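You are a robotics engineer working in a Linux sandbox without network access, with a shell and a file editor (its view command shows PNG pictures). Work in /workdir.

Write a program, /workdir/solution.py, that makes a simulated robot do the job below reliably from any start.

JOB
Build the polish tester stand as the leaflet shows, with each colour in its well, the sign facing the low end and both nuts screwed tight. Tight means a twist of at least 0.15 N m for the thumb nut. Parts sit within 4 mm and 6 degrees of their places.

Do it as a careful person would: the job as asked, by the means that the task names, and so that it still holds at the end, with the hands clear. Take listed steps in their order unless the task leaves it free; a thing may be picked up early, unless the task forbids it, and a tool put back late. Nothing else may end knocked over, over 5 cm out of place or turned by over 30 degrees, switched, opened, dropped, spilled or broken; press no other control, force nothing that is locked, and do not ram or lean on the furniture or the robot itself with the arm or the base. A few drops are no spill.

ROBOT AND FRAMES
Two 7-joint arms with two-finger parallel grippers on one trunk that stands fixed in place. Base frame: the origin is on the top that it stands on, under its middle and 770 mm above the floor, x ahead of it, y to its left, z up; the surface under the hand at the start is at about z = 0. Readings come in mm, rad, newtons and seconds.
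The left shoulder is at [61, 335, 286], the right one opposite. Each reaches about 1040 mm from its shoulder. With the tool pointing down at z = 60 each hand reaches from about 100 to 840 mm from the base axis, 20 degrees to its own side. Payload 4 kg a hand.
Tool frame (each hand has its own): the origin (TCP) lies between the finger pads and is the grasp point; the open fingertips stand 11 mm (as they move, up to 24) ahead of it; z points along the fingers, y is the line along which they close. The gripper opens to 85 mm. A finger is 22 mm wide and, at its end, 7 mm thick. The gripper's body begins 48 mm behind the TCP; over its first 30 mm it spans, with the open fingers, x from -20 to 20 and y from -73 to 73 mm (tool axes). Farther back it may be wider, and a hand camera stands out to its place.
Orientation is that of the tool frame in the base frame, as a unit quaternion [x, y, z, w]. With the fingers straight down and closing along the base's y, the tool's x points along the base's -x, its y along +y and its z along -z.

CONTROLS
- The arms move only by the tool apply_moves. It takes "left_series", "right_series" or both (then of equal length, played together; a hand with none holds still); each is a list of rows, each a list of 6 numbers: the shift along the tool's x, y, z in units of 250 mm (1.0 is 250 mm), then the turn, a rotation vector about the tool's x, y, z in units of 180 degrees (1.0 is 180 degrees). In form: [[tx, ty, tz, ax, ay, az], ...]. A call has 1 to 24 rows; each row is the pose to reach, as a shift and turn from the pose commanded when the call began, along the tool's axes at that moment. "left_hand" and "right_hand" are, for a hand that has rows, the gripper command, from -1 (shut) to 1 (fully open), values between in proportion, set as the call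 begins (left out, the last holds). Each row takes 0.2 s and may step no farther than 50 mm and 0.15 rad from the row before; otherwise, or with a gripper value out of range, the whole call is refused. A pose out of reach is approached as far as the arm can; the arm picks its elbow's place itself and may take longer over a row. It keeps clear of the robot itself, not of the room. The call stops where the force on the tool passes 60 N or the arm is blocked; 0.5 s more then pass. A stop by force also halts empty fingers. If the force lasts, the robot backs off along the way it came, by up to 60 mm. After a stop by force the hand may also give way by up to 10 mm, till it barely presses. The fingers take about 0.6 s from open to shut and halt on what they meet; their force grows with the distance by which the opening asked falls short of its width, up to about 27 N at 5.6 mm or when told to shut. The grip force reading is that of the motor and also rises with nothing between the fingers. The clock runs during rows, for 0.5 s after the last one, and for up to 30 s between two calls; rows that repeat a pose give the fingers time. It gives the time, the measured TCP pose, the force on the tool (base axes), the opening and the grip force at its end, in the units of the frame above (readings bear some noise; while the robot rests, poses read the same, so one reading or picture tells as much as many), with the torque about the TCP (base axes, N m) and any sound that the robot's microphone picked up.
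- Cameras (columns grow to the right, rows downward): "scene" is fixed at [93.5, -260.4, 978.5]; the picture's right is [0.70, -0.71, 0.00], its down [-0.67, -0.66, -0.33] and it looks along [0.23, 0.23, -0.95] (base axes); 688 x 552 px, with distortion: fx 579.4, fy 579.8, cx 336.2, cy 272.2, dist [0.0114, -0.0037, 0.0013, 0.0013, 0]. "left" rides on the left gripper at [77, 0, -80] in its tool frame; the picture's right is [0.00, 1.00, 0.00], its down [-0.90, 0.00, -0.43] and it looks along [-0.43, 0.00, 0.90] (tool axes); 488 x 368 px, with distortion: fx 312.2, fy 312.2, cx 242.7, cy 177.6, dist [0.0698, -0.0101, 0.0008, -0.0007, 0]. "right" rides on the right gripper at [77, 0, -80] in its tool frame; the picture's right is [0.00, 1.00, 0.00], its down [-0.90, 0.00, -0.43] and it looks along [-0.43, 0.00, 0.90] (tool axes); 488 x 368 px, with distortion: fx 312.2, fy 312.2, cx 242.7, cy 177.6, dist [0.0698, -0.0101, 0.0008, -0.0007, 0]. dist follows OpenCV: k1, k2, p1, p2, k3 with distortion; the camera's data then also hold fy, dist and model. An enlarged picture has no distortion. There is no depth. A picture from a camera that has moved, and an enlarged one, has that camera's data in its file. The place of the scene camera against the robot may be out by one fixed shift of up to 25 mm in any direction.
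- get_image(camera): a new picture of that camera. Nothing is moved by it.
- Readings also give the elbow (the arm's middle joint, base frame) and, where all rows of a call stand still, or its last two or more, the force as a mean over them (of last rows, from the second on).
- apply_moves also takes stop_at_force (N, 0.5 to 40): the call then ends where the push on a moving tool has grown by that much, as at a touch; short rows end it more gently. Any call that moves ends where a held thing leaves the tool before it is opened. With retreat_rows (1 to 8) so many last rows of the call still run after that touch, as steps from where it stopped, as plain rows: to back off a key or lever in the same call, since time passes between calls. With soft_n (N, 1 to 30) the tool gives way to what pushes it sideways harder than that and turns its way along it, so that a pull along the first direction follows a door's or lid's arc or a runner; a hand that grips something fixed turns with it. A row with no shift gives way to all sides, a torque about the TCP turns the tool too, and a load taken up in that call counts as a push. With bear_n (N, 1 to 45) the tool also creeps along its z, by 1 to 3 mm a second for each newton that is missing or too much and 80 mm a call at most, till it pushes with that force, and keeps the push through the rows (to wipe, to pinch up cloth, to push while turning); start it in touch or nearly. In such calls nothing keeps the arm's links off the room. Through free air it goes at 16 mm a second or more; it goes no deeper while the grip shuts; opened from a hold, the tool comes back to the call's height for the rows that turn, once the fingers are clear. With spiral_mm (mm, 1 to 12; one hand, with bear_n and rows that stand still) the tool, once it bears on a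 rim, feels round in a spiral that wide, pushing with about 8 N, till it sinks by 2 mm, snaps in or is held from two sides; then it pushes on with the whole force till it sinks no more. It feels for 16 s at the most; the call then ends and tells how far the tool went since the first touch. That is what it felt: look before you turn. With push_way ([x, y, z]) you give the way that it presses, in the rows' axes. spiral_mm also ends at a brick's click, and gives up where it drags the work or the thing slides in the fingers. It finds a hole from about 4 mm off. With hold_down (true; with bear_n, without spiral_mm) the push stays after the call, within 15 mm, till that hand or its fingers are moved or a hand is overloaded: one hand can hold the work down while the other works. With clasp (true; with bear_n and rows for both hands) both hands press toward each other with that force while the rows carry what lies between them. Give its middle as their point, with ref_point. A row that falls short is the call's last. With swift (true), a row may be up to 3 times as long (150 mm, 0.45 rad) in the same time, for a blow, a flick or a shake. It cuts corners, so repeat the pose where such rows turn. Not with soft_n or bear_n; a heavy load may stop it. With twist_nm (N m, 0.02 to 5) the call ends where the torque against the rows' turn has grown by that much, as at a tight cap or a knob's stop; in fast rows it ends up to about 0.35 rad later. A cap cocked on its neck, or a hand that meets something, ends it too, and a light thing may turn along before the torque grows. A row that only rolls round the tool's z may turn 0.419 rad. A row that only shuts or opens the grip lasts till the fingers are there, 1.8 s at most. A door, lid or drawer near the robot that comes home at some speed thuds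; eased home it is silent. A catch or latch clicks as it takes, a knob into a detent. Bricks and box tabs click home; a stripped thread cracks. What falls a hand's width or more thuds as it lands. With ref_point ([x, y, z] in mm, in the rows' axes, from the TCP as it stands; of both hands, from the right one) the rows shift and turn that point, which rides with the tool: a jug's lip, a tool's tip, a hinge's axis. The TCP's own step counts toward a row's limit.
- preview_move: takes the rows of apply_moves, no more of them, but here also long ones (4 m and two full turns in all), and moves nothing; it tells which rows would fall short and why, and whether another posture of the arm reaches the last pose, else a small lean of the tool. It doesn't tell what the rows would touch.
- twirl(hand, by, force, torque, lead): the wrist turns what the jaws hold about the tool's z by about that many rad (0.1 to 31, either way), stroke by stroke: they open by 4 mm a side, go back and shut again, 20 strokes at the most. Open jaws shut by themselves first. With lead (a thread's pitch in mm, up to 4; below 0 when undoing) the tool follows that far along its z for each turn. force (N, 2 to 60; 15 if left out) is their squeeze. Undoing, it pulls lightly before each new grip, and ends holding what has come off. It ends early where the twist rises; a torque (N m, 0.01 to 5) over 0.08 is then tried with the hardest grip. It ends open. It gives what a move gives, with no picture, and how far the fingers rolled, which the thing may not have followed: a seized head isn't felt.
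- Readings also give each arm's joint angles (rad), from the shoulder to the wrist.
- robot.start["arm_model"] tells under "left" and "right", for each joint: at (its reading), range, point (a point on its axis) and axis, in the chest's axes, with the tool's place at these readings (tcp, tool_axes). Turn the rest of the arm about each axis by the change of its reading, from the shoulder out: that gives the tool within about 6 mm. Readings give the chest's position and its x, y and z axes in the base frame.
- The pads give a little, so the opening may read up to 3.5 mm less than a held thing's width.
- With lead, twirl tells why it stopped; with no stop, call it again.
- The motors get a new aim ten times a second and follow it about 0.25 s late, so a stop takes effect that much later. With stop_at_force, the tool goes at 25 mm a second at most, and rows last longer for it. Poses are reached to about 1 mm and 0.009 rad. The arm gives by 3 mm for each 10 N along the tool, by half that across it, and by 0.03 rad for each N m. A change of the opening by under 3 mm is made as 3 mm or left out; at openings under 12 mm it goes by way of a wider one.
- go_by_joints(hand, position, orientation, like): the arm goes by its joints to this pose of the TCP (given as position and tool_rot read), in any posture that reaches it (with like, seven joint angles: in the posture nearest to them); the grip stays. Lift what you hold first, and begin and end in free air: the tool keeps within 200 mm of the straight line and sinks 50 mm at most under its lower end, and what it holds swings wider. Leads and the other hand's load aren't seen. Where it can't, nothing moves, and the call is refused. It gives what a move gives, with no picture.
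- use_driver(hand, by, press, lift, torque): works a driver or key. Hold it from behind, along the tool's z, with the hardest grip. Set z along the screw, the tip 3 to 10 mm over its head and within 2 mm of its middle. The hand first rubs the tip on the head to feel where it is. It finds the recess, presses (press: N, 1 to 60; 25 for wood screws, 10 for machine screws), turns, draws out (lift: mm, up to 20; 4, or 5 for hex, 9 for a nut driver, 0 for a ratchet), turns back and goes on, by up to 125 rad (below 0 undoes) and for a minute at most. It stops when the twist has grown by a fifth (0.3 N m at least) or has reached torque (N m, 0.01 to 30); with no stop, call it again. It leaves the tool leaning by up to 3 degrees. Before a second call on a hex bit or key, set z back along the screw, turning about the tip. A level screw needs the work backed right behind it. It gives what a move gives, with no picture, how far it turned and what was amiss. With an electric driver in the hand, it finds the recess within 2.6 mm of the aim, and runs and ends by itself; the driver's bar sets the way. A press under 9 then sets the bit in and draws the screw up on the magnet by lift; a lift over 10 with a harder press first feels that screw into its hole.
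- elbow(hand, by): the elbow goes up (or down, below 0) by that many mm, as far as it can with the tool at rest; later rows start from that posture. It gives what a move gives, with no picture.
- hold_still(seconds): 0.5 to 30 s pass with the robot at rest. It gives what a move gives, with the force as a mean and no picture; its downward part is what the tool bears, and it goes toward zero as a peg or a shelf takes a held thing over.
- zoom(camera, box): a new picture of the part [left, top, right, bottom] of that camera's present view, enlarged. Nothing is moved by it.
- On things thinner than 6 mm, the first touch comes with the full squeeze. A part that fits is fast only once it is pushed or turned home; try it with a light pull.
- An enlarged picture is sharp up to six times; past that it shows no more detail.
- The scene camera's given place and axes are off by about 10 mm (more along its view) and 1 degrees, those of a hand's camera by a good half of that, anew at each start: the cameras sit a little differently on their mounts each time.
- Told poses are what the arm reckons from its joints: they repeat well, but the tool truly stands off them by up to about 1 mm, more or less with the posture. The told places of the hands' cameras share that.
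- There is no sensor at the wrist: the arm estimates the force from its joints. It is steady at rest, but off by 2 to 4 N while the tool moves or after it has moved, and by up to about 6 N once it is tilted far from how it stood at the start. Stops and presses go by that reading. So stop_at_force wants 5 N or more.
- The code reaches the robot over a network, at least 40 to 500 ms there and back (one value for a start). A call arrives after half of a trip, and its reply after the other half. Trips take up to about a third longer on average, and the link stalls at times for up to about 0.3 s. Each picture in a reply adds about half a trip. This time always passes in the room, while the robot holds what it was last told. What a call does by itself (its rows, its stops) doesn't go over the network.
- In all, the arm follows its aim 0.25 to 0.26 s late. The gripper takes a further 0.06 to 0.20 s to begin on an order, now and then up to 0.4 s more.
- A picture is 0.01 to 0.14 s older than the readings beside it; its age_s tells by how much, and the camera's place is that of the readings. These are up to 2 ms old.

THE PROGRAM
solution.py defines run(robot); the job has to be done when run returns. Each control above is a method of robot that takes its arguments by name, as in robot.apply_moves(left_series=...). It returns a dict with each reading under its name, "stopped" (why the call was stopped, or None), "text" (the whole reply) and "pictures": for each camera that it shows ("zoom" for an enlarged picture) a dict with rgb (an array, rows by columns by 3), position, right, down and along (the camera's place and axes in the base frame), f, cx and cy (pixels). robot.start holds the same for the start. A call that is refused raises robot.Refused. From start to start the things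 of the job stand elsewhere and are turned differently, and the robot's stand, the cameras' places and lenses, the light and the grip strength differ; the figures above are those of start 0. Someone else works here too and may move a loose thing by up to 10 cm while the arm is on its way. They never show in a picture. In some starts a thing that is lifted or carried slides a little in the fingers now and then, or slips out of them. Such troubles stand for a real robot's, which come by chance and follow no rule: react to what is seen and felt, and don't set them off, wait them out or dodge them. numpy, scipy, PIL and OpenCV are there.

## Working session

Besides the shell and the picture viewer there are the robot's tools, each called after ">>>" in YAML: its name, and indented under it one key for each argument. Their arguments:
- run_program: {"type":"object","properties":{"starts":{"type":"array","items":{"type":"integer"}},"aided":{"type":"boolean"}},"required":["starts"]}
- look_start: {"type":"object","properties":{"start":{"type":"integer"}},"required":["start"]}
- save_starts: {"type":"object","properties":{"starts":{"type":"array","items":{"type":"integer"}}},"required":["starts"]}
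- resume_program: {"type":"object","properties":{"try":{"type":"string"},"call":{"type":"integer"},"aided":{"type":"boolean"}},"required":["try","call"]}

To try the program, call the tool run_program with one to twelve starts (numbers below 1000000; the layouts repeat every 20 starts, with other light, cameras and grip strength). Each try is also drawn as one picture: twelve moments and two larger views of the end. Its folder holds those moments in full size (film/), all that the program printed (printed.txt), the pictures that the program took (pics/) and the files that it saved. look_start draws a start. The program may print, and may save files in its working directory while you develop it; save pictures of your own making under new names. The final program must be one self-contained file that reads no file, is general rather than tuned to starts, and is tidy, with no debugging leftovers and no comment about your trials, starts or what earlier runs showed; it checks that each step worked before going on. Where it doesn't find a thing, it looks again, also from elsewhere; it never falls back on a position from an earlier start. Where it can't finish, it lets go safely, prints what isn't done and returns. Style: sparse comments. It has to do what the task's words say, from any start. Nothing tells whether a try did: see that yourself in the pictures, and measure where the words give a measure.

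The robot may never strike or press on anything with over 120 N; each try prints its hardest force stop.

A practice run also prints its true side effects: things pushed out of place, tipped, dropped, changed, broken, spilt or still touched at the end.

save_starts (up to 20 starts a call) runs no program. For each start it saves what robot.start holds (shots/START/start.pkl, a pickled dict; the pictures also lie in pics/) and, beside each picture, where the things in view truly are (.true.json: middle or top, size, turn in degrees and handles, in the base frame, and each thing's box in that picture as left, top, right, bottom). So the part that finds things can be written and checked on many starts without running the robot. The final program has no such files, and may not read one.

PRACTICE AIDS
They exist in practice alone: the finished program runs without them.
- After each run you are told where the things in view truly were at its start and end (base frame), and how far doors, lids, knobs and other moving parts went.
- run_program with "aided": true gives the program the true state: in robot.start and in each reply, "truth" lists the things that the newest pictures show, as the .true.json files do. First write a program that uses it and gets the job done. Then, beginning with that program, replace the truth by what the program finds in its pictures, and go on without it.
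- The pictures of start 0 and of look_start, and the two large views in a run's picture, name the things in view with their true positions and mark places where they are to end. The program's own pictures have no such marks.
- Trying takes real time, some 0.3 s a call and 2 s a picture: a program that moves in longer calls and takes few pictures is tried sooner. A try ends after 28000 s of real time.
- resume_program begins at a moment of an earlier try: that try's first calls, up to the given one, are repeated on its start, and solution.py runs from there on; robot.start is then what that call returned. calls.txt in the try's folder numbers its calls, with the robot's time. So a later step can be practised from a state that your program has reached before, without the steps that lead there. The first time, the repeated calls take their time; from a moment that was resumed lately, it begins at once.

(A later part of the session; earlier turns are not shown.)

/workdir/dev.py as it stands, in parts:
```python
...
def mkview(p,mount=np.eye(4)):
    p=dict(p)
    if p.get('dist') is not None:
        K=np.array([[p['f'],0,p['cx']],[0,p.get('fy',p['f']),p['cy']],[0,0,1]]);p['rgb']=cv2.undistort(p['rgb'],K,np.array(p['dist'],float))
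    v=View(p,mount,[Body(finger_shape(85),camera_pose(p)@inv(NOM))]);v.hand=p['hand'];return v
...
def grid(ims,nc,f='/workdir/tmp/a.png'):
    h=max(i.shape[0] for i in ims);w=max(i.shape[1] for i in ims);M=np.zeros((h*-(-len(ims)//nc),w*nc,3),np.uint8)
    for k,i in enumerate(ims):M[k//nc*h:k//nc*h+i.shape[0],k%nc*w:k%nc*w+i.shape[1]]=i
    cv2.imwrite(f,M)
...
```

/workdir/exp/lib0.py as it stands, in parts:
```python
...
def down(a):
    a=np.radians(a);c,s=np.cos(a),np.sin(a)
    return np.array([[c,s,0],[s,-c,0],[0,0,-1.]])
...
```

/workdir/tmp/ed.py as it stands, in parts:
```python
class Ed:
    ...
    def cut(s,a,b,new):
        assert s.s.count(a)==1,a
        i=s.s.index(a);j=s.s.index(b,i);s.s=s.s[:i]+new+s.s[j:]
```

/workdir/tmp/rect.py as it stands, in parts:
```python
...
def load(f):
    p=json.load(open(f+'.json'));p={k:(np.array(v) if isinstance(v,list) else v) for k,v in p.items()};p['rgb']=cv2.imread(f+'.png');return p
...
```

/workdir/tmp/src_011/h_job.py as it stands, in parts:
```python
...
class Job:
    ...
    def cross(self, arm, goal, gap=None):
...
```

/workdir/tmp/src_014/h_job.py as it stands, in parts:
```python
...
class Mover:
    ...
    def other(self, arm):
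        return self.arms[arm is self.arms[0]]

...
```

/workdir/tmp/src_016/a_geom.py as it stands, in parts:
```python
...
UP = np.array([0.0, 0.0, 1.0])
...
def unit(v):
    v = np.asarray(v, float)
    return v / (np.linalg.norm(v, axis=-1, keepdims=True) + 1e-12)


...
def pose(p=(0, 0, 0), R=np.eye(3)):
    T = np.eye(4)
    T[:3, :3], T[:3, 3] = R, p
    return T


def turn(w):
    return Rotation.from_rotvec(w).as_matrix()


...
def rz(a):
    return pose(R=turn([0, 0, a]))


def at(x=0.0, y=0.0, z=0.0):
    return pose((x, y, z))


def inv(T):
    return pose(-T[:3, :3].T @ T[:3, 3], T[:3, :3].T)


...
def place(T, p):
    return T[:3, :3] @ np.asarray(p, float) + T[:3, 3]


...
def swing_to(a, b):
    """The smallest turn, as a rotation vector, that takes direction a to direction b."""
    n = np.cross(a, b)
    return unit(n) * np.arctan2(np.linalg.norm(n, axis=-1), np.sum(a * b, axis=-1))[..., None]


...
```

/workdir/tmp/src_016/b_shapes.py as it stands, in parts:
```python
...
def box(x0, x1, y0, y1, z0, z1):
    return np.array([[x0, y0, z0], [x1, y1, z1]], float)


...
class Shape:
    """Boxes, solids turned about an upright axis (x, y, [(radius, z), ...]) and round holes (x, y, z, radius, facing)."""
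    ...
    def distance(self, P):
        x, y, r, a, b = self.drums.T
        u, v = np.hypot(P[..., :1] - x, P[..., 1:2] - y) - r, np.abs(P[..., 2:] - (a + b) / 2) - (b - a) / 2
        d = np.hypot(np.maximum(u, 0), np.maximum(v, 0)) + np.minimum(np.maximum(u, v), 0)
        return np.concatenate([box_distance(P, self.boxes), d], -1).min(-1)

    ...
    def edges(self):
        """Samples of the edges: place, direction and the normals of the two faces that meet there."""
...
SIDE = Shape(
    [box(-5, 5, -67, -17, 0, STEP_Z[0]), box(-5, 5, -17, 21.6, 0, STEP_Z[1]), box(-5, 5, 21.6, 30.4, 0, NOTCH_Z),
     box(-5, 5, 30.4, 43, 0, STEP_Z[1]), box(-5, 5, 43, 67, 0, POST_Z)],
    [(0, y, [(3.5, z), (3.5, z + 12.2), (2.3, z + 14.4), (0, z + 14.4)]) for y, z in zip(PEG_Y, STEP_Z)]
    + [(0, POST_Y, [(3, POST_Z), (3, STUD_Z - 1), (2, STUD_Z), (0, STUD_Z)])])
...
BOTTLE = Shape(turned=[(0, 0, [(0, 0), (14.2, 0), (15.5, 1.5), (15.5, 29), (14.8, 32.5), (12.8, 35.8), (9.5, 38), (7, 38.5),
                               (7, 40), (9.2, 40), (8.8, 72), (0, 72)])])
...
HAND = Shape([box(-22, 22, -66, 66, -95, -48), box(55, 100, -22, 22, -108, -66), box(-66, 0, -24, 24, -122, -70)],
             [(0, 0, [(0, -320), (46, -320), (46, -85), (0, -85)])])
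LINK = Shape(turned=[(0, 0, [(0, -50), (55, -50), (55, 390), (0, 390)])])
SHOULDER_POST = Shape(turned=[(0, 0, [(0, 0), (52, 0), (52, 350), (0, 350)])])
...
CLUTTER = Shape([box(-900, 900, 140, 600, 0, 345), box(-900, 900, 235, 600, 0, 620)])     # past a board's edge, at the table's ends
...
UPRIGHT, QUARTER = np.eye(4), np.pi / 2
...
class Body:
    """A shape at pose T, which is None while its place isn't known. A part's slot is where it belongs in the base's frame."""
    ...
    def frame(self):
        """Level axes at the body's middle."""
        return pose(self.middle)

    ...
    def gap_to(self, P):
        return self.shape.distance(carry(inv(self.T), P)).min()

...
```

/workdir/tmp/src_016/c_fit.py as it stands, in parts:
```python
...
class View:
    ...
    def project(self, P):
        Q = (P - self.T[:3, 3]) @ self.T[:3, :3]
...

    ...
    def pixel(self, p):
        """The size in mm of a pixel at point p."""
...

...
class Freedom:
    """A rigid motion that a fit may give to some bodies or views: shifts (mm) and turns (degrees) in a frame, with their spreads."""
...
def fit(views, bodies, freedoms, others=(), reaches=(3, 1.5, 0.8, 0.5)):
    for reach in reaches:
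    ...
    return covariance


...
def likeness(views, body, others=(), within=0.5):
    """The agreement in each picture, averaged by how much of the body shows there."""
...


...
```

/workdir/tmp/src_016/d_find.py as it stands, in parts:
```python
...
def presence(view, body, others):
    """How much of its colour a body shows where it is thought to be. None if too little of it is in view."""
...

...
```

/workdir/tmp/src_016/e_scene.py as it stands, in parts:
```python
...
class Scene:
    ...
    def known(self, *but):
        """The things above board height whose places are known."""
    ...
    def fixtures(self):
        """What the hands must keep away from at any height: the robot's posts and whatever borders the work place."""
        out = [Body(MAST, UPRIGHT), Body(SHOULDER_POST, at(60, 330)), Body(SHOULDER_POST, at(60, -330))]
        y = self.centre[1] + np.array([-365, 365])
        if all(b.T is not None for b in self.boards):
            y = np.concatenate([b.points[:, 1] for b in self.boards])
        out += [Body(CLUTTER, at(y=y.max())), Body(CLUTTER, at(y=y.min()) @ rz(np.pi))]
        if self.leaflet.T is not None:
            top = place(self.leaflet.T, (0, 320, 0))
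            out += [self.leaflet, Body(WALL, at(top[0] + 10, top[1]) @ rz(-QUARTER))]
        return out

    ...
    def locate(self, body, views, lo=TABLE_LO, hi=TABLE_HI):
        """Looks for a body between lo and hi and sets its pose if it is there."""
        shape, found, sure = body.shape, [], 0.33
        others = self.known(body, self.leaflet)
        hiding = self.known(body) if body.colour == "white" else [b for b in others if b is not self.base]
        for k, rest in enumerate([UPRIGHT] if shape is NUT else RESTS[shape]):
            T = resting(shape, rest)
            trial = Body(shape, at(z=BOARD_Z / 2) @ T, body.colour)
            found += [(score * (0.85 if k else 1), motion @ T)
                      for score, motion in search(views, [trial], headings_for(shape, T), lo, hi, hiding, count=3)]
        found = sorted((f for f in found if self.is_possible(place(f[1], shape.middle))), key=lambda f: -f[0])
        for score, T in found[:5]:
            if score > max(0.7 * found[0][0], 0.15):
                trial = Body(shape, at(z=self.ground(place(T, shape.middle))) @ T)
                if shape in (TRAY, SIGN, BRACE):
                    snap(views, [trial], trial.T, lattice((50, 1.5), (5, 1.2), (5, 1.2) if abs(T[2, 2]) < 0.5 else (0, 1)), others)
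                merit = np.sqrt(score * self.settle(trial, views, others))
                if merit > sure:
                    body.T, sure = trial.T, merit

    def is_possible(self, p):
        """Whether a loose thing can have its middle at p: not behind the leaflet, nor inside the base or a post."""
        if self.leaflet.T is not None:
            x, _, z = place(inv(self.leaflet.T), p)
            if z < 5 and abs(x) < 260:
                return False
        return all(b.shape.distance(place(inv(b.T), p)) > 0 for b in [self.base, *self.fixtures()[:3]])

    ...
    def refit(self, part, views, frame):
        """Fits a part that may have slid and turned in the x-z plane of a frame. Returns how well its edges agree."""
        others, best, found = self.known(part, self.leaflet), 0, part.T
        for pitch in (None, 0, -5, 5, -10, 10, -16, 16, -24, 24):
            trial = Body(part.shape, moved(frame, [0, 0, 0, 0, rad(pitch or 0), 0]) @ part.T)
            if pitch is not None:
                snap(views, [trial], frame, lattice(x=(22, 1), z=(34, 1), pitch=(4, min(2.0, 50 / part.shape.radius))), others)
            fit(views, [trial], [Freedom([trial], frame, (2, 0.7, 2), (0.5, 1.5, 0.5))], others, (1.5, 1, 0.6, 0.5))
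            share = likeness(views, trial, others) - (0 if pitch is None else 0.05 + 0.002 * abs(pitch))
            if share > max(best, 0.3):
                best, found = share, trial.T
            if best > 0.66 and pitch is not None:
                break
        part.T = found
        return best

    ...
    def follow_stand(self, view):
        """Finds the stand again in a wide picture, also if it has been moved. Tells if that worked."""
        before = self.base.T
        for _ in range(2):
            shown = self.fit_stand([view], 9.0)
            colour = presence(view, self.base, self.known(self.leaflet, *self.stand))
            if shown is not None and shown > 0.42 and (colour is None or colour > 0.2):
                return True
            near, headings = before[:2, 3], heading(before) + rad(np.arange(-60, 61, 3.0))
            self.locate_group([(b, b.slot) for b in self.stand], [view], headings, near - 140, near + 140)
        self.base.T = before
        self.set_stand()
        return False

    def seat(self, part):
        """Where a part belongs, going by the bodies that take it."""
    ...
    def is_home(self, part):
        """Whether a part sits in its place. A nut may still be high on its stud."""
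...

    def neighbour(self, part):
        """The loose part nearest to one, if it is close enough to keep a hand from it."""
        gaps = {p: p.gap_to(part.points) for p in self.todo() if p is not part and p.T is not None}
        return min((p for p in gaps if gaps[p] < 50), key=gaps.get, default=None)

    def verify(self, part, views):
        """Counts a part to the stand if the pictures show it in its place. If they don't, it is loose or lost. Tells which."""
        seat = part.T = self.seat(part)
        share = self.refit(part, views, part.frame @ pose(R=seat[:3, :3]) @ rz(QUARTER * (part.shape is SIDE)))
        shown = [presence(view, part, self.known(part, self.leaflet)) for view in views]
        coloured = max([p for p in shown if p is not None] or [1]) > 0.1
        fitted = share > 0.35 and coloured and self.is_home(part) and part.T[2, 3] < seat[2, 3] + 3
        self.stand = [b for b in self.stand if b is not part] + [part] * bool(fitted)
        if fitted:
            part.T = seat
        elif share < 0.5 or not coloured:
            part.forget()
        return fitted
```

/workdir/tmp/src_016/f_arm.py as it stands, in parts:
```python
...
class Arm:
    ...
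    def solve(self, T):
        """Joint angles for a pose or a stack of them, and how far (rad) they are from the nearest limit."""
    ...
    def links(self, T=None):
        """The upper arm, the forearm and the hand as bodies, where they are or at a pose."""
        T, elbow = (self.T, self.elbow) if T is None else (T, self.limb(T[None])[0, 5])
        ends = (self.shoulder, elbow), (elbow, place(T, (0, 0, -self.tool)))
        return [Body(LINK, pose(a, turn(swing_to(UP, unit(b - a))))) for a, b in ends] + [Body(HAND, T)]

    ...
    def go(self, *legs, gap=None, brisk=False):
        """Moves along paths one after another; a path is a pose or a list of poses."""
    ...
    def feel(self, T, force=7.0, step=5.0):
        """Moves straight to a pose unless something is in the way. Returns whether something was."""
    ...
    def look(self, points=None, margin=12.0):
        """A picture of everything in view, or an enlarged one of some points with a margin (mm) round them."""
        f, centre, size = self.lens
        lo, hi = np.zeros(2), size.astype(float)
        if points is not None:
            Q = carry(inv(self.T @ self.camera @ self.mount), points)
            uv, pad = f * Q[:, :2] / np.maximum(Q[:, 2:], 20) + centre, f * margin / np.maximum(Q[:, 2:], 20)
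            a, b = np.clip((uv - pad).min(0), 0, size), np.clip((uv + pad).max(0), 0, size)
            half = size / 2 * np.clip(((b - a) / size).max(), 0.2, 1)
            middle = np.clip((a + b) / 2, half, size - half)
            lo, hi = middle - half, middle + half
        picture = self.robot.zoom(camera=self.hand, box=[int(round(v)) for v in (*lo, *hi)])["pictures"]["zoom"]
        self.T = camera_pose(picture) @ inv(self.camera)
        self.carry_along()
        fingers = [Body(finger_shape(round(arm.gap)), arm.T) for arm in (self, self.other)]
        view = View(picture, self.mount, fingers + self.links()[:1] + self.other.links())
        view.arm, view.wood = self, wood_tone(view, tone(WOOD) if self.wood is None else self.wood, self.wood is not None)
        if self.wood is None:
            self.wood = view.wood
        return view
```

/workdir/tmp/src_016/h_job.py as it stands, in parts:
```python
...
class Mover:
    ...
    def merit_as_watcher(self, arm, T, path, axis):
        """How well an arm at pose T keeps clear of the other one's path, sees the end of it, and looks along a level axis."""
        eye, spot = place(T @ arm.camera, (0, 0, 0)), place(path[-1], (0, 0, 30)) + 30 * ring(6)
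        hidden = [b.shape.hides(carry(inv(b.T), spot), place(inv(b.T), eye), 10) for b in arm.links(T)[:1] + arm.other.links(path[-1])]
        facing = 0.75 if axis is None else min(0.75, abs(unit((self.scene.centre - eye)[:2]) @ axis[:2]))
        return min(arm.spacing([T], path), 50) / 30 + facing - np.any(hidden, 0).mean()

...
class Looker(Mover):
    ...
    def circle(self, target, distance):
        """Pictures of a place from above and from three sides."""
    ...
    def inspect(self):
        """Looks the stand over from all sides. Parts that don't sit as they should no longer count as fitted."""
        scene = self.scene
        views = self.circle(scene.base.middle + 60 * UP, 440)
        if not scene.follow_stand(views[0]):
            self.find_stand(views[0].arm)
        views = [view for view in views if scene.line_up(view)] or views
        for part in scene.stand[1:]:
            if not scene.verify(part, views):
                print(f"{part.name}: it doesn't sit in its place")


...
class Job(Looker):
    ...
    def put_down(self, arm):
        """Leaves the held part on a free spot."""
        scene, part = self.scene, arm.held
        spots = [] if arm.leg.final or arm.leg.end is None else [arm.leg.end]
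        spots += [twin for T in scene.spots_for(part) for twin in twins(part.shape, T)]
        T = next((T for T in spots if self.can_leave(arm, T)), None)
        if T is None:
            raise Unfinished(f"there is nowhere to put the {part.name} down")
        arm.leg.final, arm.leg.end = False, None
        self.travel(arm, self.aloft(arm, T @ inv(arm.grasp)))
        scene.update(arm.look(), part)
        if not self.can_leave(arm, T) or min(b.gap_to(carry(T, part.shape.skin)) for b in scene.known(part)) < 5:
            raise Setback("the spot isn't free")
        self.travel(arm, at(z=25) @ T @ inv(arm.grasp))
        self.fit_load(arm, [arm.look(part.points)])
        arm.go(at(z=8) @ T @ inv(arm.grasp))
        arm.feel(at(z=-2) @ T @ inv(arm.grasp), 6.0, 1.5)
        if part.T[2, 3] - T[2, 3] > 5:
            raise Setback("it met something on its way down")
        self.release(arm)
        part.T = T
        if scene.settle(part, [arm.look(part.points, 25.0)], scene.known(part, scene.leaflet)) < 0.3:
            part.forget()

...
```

>>> run_program:
  starts: [66]
  aided: true

```text
start 66: the program ran to its end; ended at 46 s after 16 calls; force stops 0; side effects: none; picture: runs/019_start66/film.png
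truly, at the start (base frame, mm): tester stand base middle [212.0, -126.0, 14.0], turned 150.0 degrees; stepped side middle [305.0, -430.0, 93.0], turned -90.0 degrees; well tray middle [125.0, 155.0, 16.0], turned 71.0 degrees; stepped side middle [305.0, -485.0, 93.0], turned -90.0 degrees; well tray middle [218.0, 113.0, 16.0], turned -90.0 degrees; notched brace middle [288.0, 114.0, 26.0], turned -90.0 degrees; header sign middle [434.0, 123.0, 8.0], turned -94.0 degrees; red polish tester middle [311.0, -287.0, 44.0], turned -155.0 degrees; orange polish tester middle [154.0, -334.0, 44.0], turned 2.0 degrees; yellow polish tester middle [374.0, -353.0, 44.0], turned -157.0 degrees; green polish tester middle [249.0, -290.0, 44.0], turned -50.0 degrees; blue polish tester middle [286.0, -387.0, 44.0], turned -159.0 degrees; purple polish tester middle [220.0, -384.0, 44.0], turned -178.0 degrees; thumb nut middle [170.0, -425.0, 18.0], turned -90.0 degrees; thumb nut middle [164.0, -504.0, 18.0], turned -134.0 degrees; leaflet middle [547.0, -51.0, 133.0], turned -95.0 degrees
truly, at the end (base frame, mm): tester stand base middle [212.0, -126.0, 14.0], turned 150.0 degrees; stepped side middle [305.0, -430.0, 93.0], turned -90.0 degrees; well tray middle [125.0, 155.0, 16.0], turned 71.0 degrees; stepped side middle [305.0, -485.0, 93.0], turned -90.0 degrees; well tray middle [218.0, 113.0, 16.0], turned -90.0 degrees; notched brace middle [288.0, 114.0, 26.0], turned -90.0 degrees; header sign middle [434.0, 123.0, 8.0], turned -94.0 degrees; red polish tester middle [311.0, -287.0, 44.0], turned -155.0 degrees; orange polish tester middle [154.0, -334.0, 44.0], turned 2.0 degrees; yellow polish tester middle [374.0, -353.0, 44.0], turned -157.0 degrees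; green polish tester middle [249.0, -290.0, 44.0], turned -50.0 degrees; blue polish tester middle [286.0, -387.0, 44.0], turned -159.0 degrees; purple polish tester middle [220.0, -384.0, 44.0], turned -178.0 degrees; thumb nut middle [170.0, -425.0, 18.0], turned -90.0 degrees; polish board middle [265.0, -390.0, 10.0], turned -90.0 degrees; leaflet middle [547.0, -51.0, 133.0], turned -95.0 degrees
truly, parts that move: white drawer unit top drawer slides from 0 (shut) to 250 (open) mm: -0 at the start, -0 to -0 on the way, -0 at the end
```

```bash
cd /workdir; cat runs/019_start66/printed.txt; cat > tmp/sh.py <<'E'
exec(open('dev.py').read())
P=pickle.load(open('runs/019_start66/look.pkl','rb'));V=[mkview(dict(p,hand='l')) for p in P]
def show(boxes=()):
    ims=[]
    for i,v in enumerate(V):
        im=cv2.resize(v.rgb,None,fx=1.3,fy=1.3)[...,::-1].copy()
        for b in boxes:
            for q in Shape([b]).edges[::2,0]:
                if v.pixel(q)>0:
                    u=v.project(q)*1.3
                    if abs(u).max()<2000:cv2.circle(im,tuple(u.astype(int)),0,(0,0,255),-1)
        ims.append(im)
    grid(ims,3)
if __name__=='__main__':
    for v in V:print(v.T[:3,3],v.T[:3,2],v.T[:3,1])
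    show()
E
python3 tmp/sh.py
```

```text
[ 495.9 -388.5  535.3] [-0.44 -0.9  -0.07] [-0.89  0.42  0.21]
[ 327.4 -185.6  710.9] [ 0.71 -0.69 -0.16] [-0.21 -0.43  0.88]
[ 504.1 -467.1  799.3] [-0.52 -0.85 -0.1 ] [-0.71  0.5  -0.5 ]
[450.1 234.8 465. ] [0.07 0.96 0.28] [-0.84 -0.1   0.53]
[376.2  27.6 694.6] [0.58 0.78 0.24] [-0.53  0.59 -0.61]
[494.1 308.5 778.1] [-0.2   0.98  0.07] [-0.97 -0.19 -0.14]
```

View /workdir/tmp/a.png

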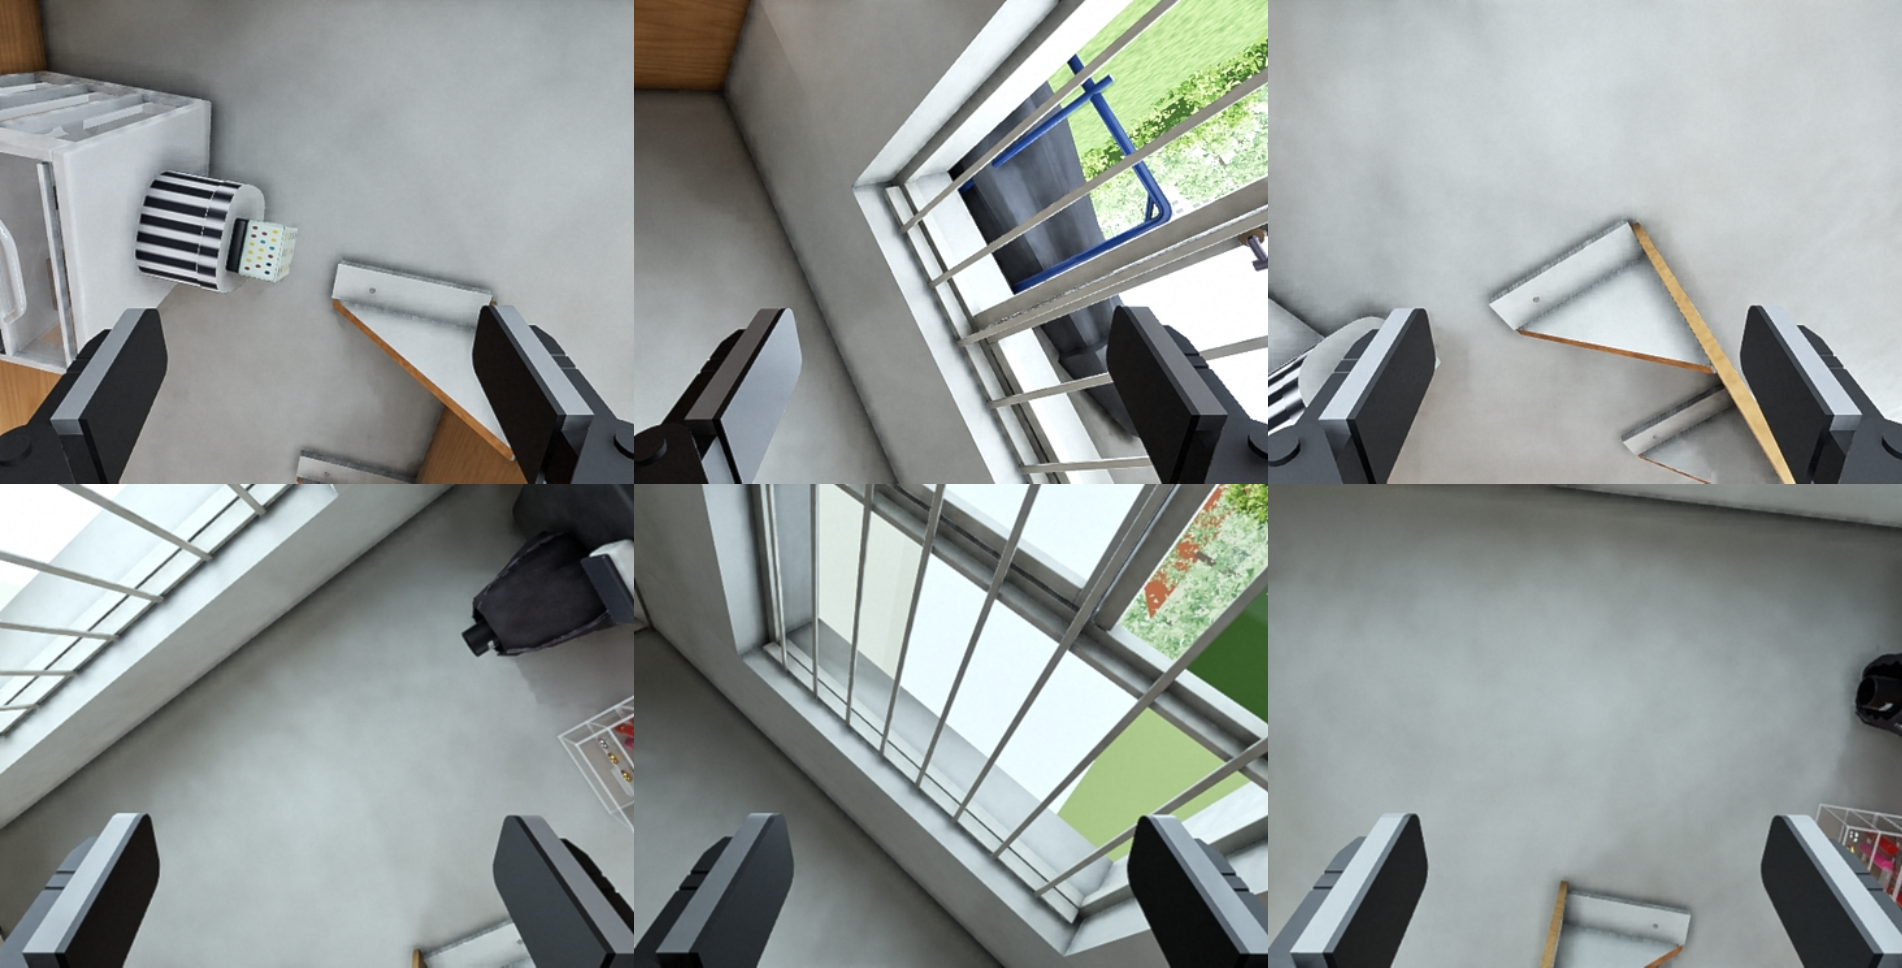

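```bash
cd /workdir; cat > tmp/sh2.py <<'E'
exec(open('tmp/sh.py').read().replace("__name__=='__main__'","0"))
P0=pickle.load(open('runs/018_start66/look.pkl','rb'));V0=[mkview(dict(p,hand='l')) for p in P0]
def ray(v,u):return v.T[:3,3],unit(v.T[:3,:3]@np.r_[(np.array(u)-v.centre)/v.f,1])
def tri(*o):
    A=np.zeros((3,3));b=np.zeros(3)
    for p,d in o:M=np.eye(3)-np.outer(d,d);A+=M;b+=M@p
    x=np.linalg.solve(A,b);return x.round(),[round(np.linalg.norm(np.cross(x-p,d))) for p,d in o]
r=lambda i,x,y:ray(V[i],(x/1.3,y/1.3))
print(tri(r(0,340,261),r(2,221,301)),tri(r(0,333,300),r(2,250,331)),tri(r(0,495,298),r(2,366,222)),tri(r(0,513,459),r(2,445,371)))
print(tri(r(3,416,467),r(5,295,398)),tri(r(5,422,430),ray(V0[2],(412/1.5,(808-552)/1.5))),tri(r(5,412,462),ray(V0[2],(431/1.5,(824-552)/1.5))))
for u in ((440,235),(505,385),(533,540)):
    p,d=ray(V0[0],np.array(u)/1.5);print([(p+d*(z-p[2])/d[2]).round() for z in (760,775)])
for u in ((390,940-552),(520,990-552),(570,1040-552)):
    p,d=ray(V0[2],np.array(u)/1.5);print([(p+d*(z-p[2])/d[2]).round() for z in (760,775)])
print(tri(r(0,297,228),ray(V0[0],(250/1.5,236/1.5))))
E
python3 tmp/sh2.py; grep found runs/016_start66/log.txt | cut -c1-200
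```

```text
(array([  131., -1043.,   533.]), [2, 2]) (array([   49., -1040.,   536.]), [3, 3]) (array([  123., -1045.,   810.]), [3, 3]) (array([  50., -785.,  800.]), [1, 1])
(array([ -49., 1148.,  831.]), [1, 1]) (array([ -69., 1143.,  545.]), [3, 3]) (array([-148., 1139.,  553.]), [3, 3])
[array([ 210., -617.,  760.]), array([ 186., -664.,  775.])]
[array([  -3., -481.,  760.]), array([ -42., -519.,  775.])]
[array([-453., -505.,  760.]), array([-526., -544.,  775.])]
[array([ 83., 482., 760.]), array([ 52., 541., 775.])]
[array([-349.,  672.,  760.]), array([-418.,  749.,  775.])]
[array([-355.,  501.,  760.]), array([-424.,  563.,  775.])]
(array([  175., -1053.,   445.]), [1, 1])
[31 76s] found leaf [544 -48 134]/0.6 boar [254 114   4]/1.0 boar [ 265 -390    3]/1.0 tray [218 113  16]/1.0 tray [124 154  15]/1.0 sign [432 123   9]/-0.2 red  [ 311 -286   44]/1.0 oran [ 153 -334  
```

```bash
cd /workdir; awk -F'[][ ]' '$2>=631 && $2<=655' runs/016_start77/log.txt | cut -c1-230;  awk -F'[][ ]' '$2>=84 && $2<=104' runs/016_start77/log.txt | cut -c1-230; python3 tmp/tr.py runs/016_start77 84 104 brace; OMP_NUM_THREADS=1 k=1.2 nc=3 timeout 560 python3 replay.py 016_start66 99 107 110 111 | tail -3
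```

```text
[631 1202s] line_up True 0.51 [ 0.6 -1.4  0.6] ['0.00', '0.00', '0.68', '0.00']
[631 1202s] refit nut 0.76 (0.2 0.1 -0.9 | 0.1 -0.0 -0.0) ['0.79', '0.83'] ['0.65', '0.68']
[631 1202s] checkpoint 14
[631 1202s] ===== inspect
[639 1215s] stand 0.77 (-1.5 -0.4 1.3 | -0.3 -0.0 -0.6) s[0.1 0.1] s[0.1 0. ] t[0.4 0.7] t[0.3 0.1]
[639 1215s] stand 0.77 (0.0 -0.5 0.5 | -0.2 0.0 0.1) s[0.1 0.1] s[0.1 0. ] t[0.4 0.7] t[0.2 0.1]
[641 1221s] stand 0.74 (-0.6 -0.1 0.6 | -0.4 0.0 -0.7) s[0.1 0.3] s[-0.1  0.1] t[0.7 0.4] t[0.6 0.4]
[641 1221s] stand 0.74 (-0.1 -0.6 0.3 | -0.2 0.1 0.0) s[0.1 0.3] s[-0.1  0.1] t[0.7 0.4] t[0.6 0.4]
[643 1228s] stand 0.69 (-1.4 -0.4 0.4 | -0.3 -0.1 -0.8) s[ 0.2 -0.1] s[ 0.  -0.1] t[0.1 0.6] t[0.1 0.2]
[643 1228s] line_up True 0.77 [ 0.2 -0.1 -0.2] ['0.60', '0.61', '0.40', '0.00']
[643 1228s] line_up True 0.68 [-0.5  0.3 -1.3] ['0.71', '0.72', '0.57', '0.60']
[643 1228s] line_up True 0.68 [-1.1  0.9 -0.4] ['0.63', '0.44', '0.67', '0.76']
[643 1228s] line_up True 0.68 [-0.6  0.9  1.3] ['0.60', '0.66', '0.68', '0.44']
[643 1228s] refit side 0.59 (0.8 0.1 1.1 | 0.2 0.1 0.3) ['0.58', '0.75', '0.48', '0.64'] [None, '0.98', None, None]
[643 1228s] refit side 0.61 (0.3 -0.1 1.2 | 0.0 -0.1 -0.1) ['0.44', '0.52', '0.70', '0.73'] [None, None, '0.17', None]
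[643 1228s] refit brace 0.78 (1.0 0.5 -0.8 | 0.1 0.3 -0.0) ['0.00', '0.63', '0.94', '0.81'] [None, None, '0.01', None]
[643 1228s] forget brace
[643 1228s] VERIFY FAILED brace
[643 1228s] refit tray 0.77 (0.5 0.8 0.2 | 0.2 0.1 0.1) ['0.86', '0.78', '0.96', '0.69'] ['0.90', '0.97', None, None]
[643 1228s] refit tray 0.73 (0.2 0.4 -0.1 | 0.1 0.2 0.1) ['0.88', '0.60', '0.77', '0.75'] ['0.94', None, None, None]
[643 1228s] refit red tester 0.76 (-0.2 0.5 -0.2 | 0.4 -0.8 -0.0) ['0.87', '0.79', '0.74', '0.73'] ['0.51', '0.52', None, '0.49']
[643 1228s] refit orange tester 0.80 (0.2 1.1 0.2 | 0.1 -0.4 0.0) ['0.78', '0.84', '0.90', '0.75'] ['0.26', None, None, '0.17']
[643 1228s] refit yellow tester 0.71 (-0.9 0.8 0.0 | 0.3 0.0 -0.0) ['0.72', '0.69', '0.80', '0.70'] ['0.25', None, None, '0.41']
[643 1228s] refit green tester 0.77 (0.4 0.4 -0.0 | -0.1 -0.6 -0.0) ['0.88', '0.73', '0.00', '0.79'] ['0.46', '0.67', None, '0.52']
[643 1228s] refit blue tester 0.74 (-1.0 0.3 -0.1 | 0.2 0.3 -0.0) ['0.75', '0.75', '0.00', '0.82'] ['0.54', None, None, '0.41']
[643 1228s] refit purple tester 0.81 (-0.6 0.8 0.1 | -0.3 0.0 0.0) ['0.86', '0.84', '0.88', '0.78'] ['0.72', None, None, '0.65']
[643 1228s] refit sign 0.72 (1.2 -0.3 0.9 | 0.0 0.3 0.2) ['0.81', '0.59', '0.87', '0.70'] ['0.69', '0.72', '0.96', '0.73']
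[643 1228s] refit nut 0.74 (0.5 -0.7 -0.9 | -0.0 0.5 -0.0) ['0.76', '0.72', '0.83', '0.76'] ['0.48', '0.81', '0.30', '0.66']
[643 1228s] refit nut 0.68 (0.6 -0.6 -1.6 | 0.0 -0.7 0.0) ['0.52', '0.68', '0.78', '0.80'] ['0.94', '0.47', '0.88', '0.94']
[643 1228s] ===== brace
[644 1241s] go_by_joints 
[646 1243s] locate brace None
[654 1257s] locate brace None
[654 1257s] rediscover brace None 16 s
[85 160s] plan brace right w8 (-2.8 0.0 32.4 | 0.0 165.0 0.0) tilts [15. 15.] True 1.50
[86 163s] park left [184.9 375.  314. ] [-0.3 -1.   0. ]
[88 166s] study 0.96 (-0.4 0.0 0.1 | 0.9 0.2 0.0) [327.3 270.2  24.3] 1.00
[90 169s] feel False to go 0.9 F [-0.7  0.3 -0.2]  q3 -0.15
[91 170s] grip 0 -> 8.1
[93 174s] apply_moves heard: thud / stopped in row 9 (right hand): the held thing left the tool; the commanded pose is now the measured one
[93 174s] forget brace
[94 176s] grip 22 -> 22.1
[94 176s] SETBACK <run_path>.Slip: it slipped out of the fingers
[95 179s] park right [ 303.4 -247.7  274.8] ()
[102 193s] go_by_joints 
[104 198s] locate brace (array([326.6, 246.2,  24. ]), '1.00')
[104 198s] rediscover brace (array([333. , 262.8,  37.5]), '(332.9 262.8 20.0 | -0.1 0.2 -82.1)') 14 s
[104 198s] ===== inspect
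85 [([327.0, 271.0, 26.0], -86.0, 0)]
88 [([327.0, 271.0, 26.0], -86.0, 0)]
97 [([333.0, 263.0, 38.0], -82.0, 0)]
99 [([333.0, 263.0, 38.0], -82.0, 0)]
101 [([333.0, 263.0, 38.0], -82.0, 0)]
104 [([333.0, 263.0, 38.0], -82.0, 0)]
brace: it doesn't sit in its place
```

View /workdir/tmp/a.png

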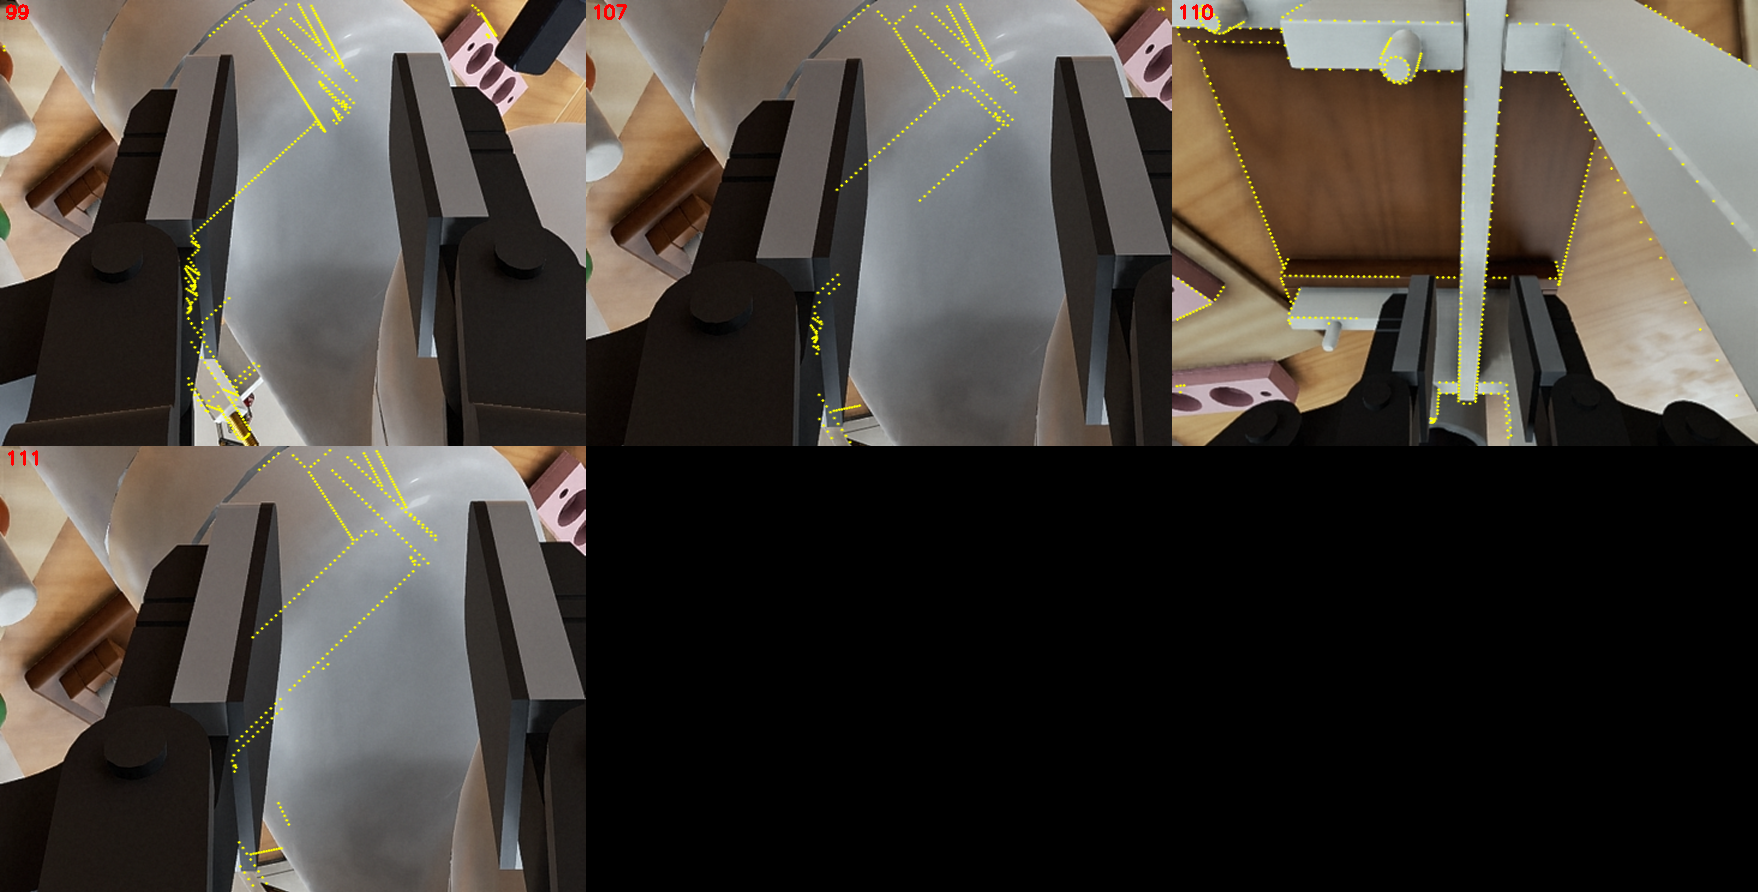

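```bash
cd /workdir; python3 - <<'E'
exec(open('tmp/ed.py').read())
with Ed('src/b_shapes.py') as r:
    r('''WALL = ''','''SHELF = Shape([box(-900, 240, -400, 400, 785, 1100)])
WALL = ''')
with Ed('src/e_scene.py') as r:
    r('''        out += [Body(CLUTTER, at(y=y.max())), Body(CLUTTER, at(y=y.min()) @ rz(np.pi))]
''','''        out += [Body(CLUTTER, at(y=y.max())), Body(CLUTTER, at(y=y.min()) @ rz(np.pi))]
        out += [Body(SHELF, at(y=y.max() + 600)), Body(SHELF, at(y=y.min() - 485))]
''')
    r('''not behind the leaflet, nor inside the base or a post."""''','''not behind the leaflet, nor inside the base or a fixture."""''')
    r('''all(b.shape.distance(place(inv(b.T), p)) > 0 for b in [self.base, *self.fixtures()[:3]])''','''all(b.gap_to([p]) > 0 for b in [self.base, *self.fixtures()])''')
    r('''            if merit > sure:
                part.T, sure = trial.T, merit + 0.03''','''            if merit > sure and self.is_possible(trial.middle):
                part.T, sure = trial.T, merit + 0.03''')
    r('''            share = likeness(views, trial, others) - (0 if pitch is None else 0.05 + 0.002 * abs(pitch))
''','''            slide = np.linalg.norm(place(trial.T @ inv(part.T), frame[:3, 3]) - frame[:3, 3])
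            share = likeness(views, trial, others) - (0 if pitch is None else 0.03 + 0.002 * abs(pitch)) - 0.003 * slide
''')
    r('''            if shown is not None and shown > 0.42 and (colour is None or colour > 0.2):''','''            if shown is not None and shown > (0.42 if colour is None or colour > 0.2 else 0.6):''')
    r.cut('''        seat = part.T = self.seat(part)
''','''        self.stand = [b for b in self.stand if b is not part]''','''        seat = part.T = self.seat(part)
        others, seated = self.known(part, self.leaflet), Body(part.shape, seat)
        fit(views, [seated], [Freedom([seated], seated.frame, 0.4, 0.15)], others, (1.5, 1, 0.6, 0.5))
        share = self.refit(part, views, part.frame @ pose(R=seat[:3, :3]) @ rz(QUARTER * (part.shape is SIDE)))
        if likeness(views, seated, others) > share - 0.06:
            part.T = seated.T
        shown = [p for p in (presence(view, part, others) for view in views) if p is not None]
        coloured = max(shown or [1]) > 0.1 or (share > 0.6 and part.shape is not BOTTLE)
        fitted = share > 0.35 and coloured and self.is_home(part) and part.T[2, 3] < seat[2, 3] + 3
''')
    r('''    def neighbour(self, part):''','''    def is_pinned(self, part):
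        """Whether a part fitted later holds this one down."""
        return any(b.gap_to(part.points + 4 * UP) < -1 for b in self.order[self.order.index(part) + 1:] if b in self.stand)

    def neighbour(self, part):''')
with Ed('src/f_arm.py') as r:
    r('''"""The upper arm, the forearm and the hand as bodies, where they are or at a pose."""''','''"""The post, the upper arm, the forearm and the hand as bodies, where they are or at a pose."""''')
    r('''        return [Body(LINK, pose(a, turn(swing_to(UP, unit(b - a))))) for a, b in ends] + [Body(HAND, T)]''','''        limbs = [Body(LINK, pose(a, turn(swing_to(UP, unit(b - a))))) for a, b in ends]
        return [Body(SHOULDER_POST, at(*self.shoulder[:2])), *limbs, Body(HAND, T)]''')
    r("fingers + self.links()[:1] + self.other.links()","fingers + self.links()[:2] + self.other.links()")
with Ed('src/h_job.py') as r:
    r("arm.links(T)[:1] + arm.other.links(path[-1])","arm.links(T)[:2] + arm.other.links(path[-1])")
    r('''        for part in scene.stand[1:]:
            if not scene.verify(part, views):''','''        for part in scene.order[::-1]:
            if part in scene.stand and not scene.is_pinned(part) and not scene.verify(part, views):''')
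    r('''        arm.go(at(z=8) @ T @ inv(arm.grasp))
        arm.feel(at(z=-2) @ T @ inv(arm.grasp), 6.0, 1.5)
        if part.T[2, 3] - T[2, 3] > 5:
''','''        arm.go(at(z=20) @ T @ inv(arm.grasp))
        arm.feel(at(z=-5) @ T @ inv(arm.grasp), 6.0, 1.5)
        if part.T[2, 3] - T[2, 3] > 17:
''')
E
cat > tmp/tp.py <<'E'
exec(open('dev.py').read())
sc=Scene();sc.base.T=np.eye(4)
for p in sc.order:
    p.T=p.slot;sc.stand.append(p);print(p.name,[q.name[:4] for q in sc.stand[1:] if not sc.is_pinned(q)])
E
python3 tmp/tp.py; time (OMP_NUM_THREADS=1 python3 tmp/fake.py 0 1 2 3 4 5 6 7 8 9 > tmp/f1.txt 2>&1 & OMP_NUM_THREADS=1 python3 tmp/fake.py 10 11 12 13 14 15 16 17 18 19 > tmp/f2.txt 2>&1; wait); cat tmp/f1.txt tmp/f2.txt | cut -c1-330
```

```text
side ['side']
side ['side', 'side']
brace ['brac']
tray ['brac', 'tray']
tray ['tray', 'tray']
red tester ['tray', 'tray', 'red ']
orange tester ['tray', 'tray', 'red ', 'oran']
yellow tester ['tray', 'tray', 'red ', 'oran', 'yell']
green tester ['tray', 'tray', 'red ', 'oran', 'yell', 'gree']
blue tester ['tray', 'tray', 'red ', 'oran', 'yell', 'gree', 'blue']
purple tester ['tray', 'tray', 'red ', 'oran', 'yell', 'gree', 'blue', 'purp']
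sign ['tray', 'tray', 'red ', 'oran', 'yell', 'gree', 'blue', 'purp', 'sign']
nut ['tray', 'tray', 'red ', 'oran', 'yell', 'gree', 'blue', 'purp', 'sign', 'nut']
nut ['tray', 'tray', 'red ', 'oran', 'yell', 'gree', 'blue', 'purp', 'sign', 'nut', 'nut']
0 t=581 cpu=18 parks=20 z134 | z127 | blue:l w18 0/0* 1.1s | blue:l w18 30/60 0.0s | nut:l w25 45/45* 1.9s | nut:l w25 45/45* 1.0s {}
1 t=554 cpu=12 parks=18 z134 | z127 | nut:l w25 15/15* 0.8s | nut:r w25 15/15* 0.7s {}
2 t=463 cpu=7 parks=13 z134 | z141 {}
3 t=538 cpu=13 parks=11 z134 | z127 | oran:l w31 0/0* 1.0s | oran:l w18 45/45 0.1s | nut:r w25 15/15* 0.8s | nut:r w25 15/15* 0.8s {}
4 t=566 cpu=13 parks=11 z134 | z127 | oran:l w18 15/15* 1.1s | oran:r w18 45/45 0.0s | nut:r w25 15/15* 0.7s | nut:r w25 15/15* 0.8s {}
5 t=531 cpu=9 parks=10 z134 | z127 | oran:r w18 21/30 0.1s | gree:l w18 0/0* 0.9s | gree:r w18 45/45 0.1s {}
6 t=619 cpu=16 parks=26 z134 | z127 | sign:r w80 8/8* 0.5s | sign:l w80 38/60 0.0s | nut:l w25 15/15* 0.8s | nut:r w25 15/15* 0.7s {}
7 t=480 cpu=7 parks=11 z134 | z127 {}
8 t=543 cpu=10 parks=27 z134 | z127 {}
9 t=557 cpu=13 parks=24 z134 | z127 | nut:l w25 15/15* 0.7s | nut:l w25 30/30* 0.8s {'side hit': -16}
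10 t=473 cpu=8 parks=12 z134 | z127 {}
11 t=571 cpu=15 parks=21 z134 | z127 | nut:r w25 15/15* 1.1s | nut:r w25 15/15* 1.1s {'side hit': -35}
12 t=478 cpu=8 parks=14 z134 | z127 {}
13 t=546 cpu=15 parks=13 z134 | z127 | nut:r w25 45/45* 1.5s | nut:l w25 45/45* 1.3s {}
14 t=550 cpu=11 parks=15 z134 | z127 | nut:l w25 15/15* 0.6s | nut:r w25 15/15* 0.8s {}
15 t=571 cpu=15 parks=21 z134 | z127 | nut:l w25 30/30* 1.5s | nut:r w25 15/15* 1.0s {'oran arms': 0}
16 t=489 cpu=7 parks=10 z134 | z127 | red :l w18 11/60 0.1s {}
17 t=596 cpu=15 parks=15 z134 | z141 | oran:l w18 0/0* 1.2s | oran:l w18 45/45 0.1s | nut:l w25 45/45* 1.3s | nut:l w25 30/60* 0.5s {'nut hit': -3}
18 t=578 cpu=13 parks=13 z134 | z127 | gree:r w18 15/75* 0.6s | nut:r w25 15/15* 0.7s | nut:r w25 15/15* 0.7s {'side hit': -8}
19 t=570 cpu=19 parks=15 z134 | z127 | purp:r w31 0/0* 2.7s | purp:r w18 45/45* 1.6s | nut:r w25 15/15* 0.7s {}
real	2m12.521s
user	4m13.724s
sys	0m1.633s
```

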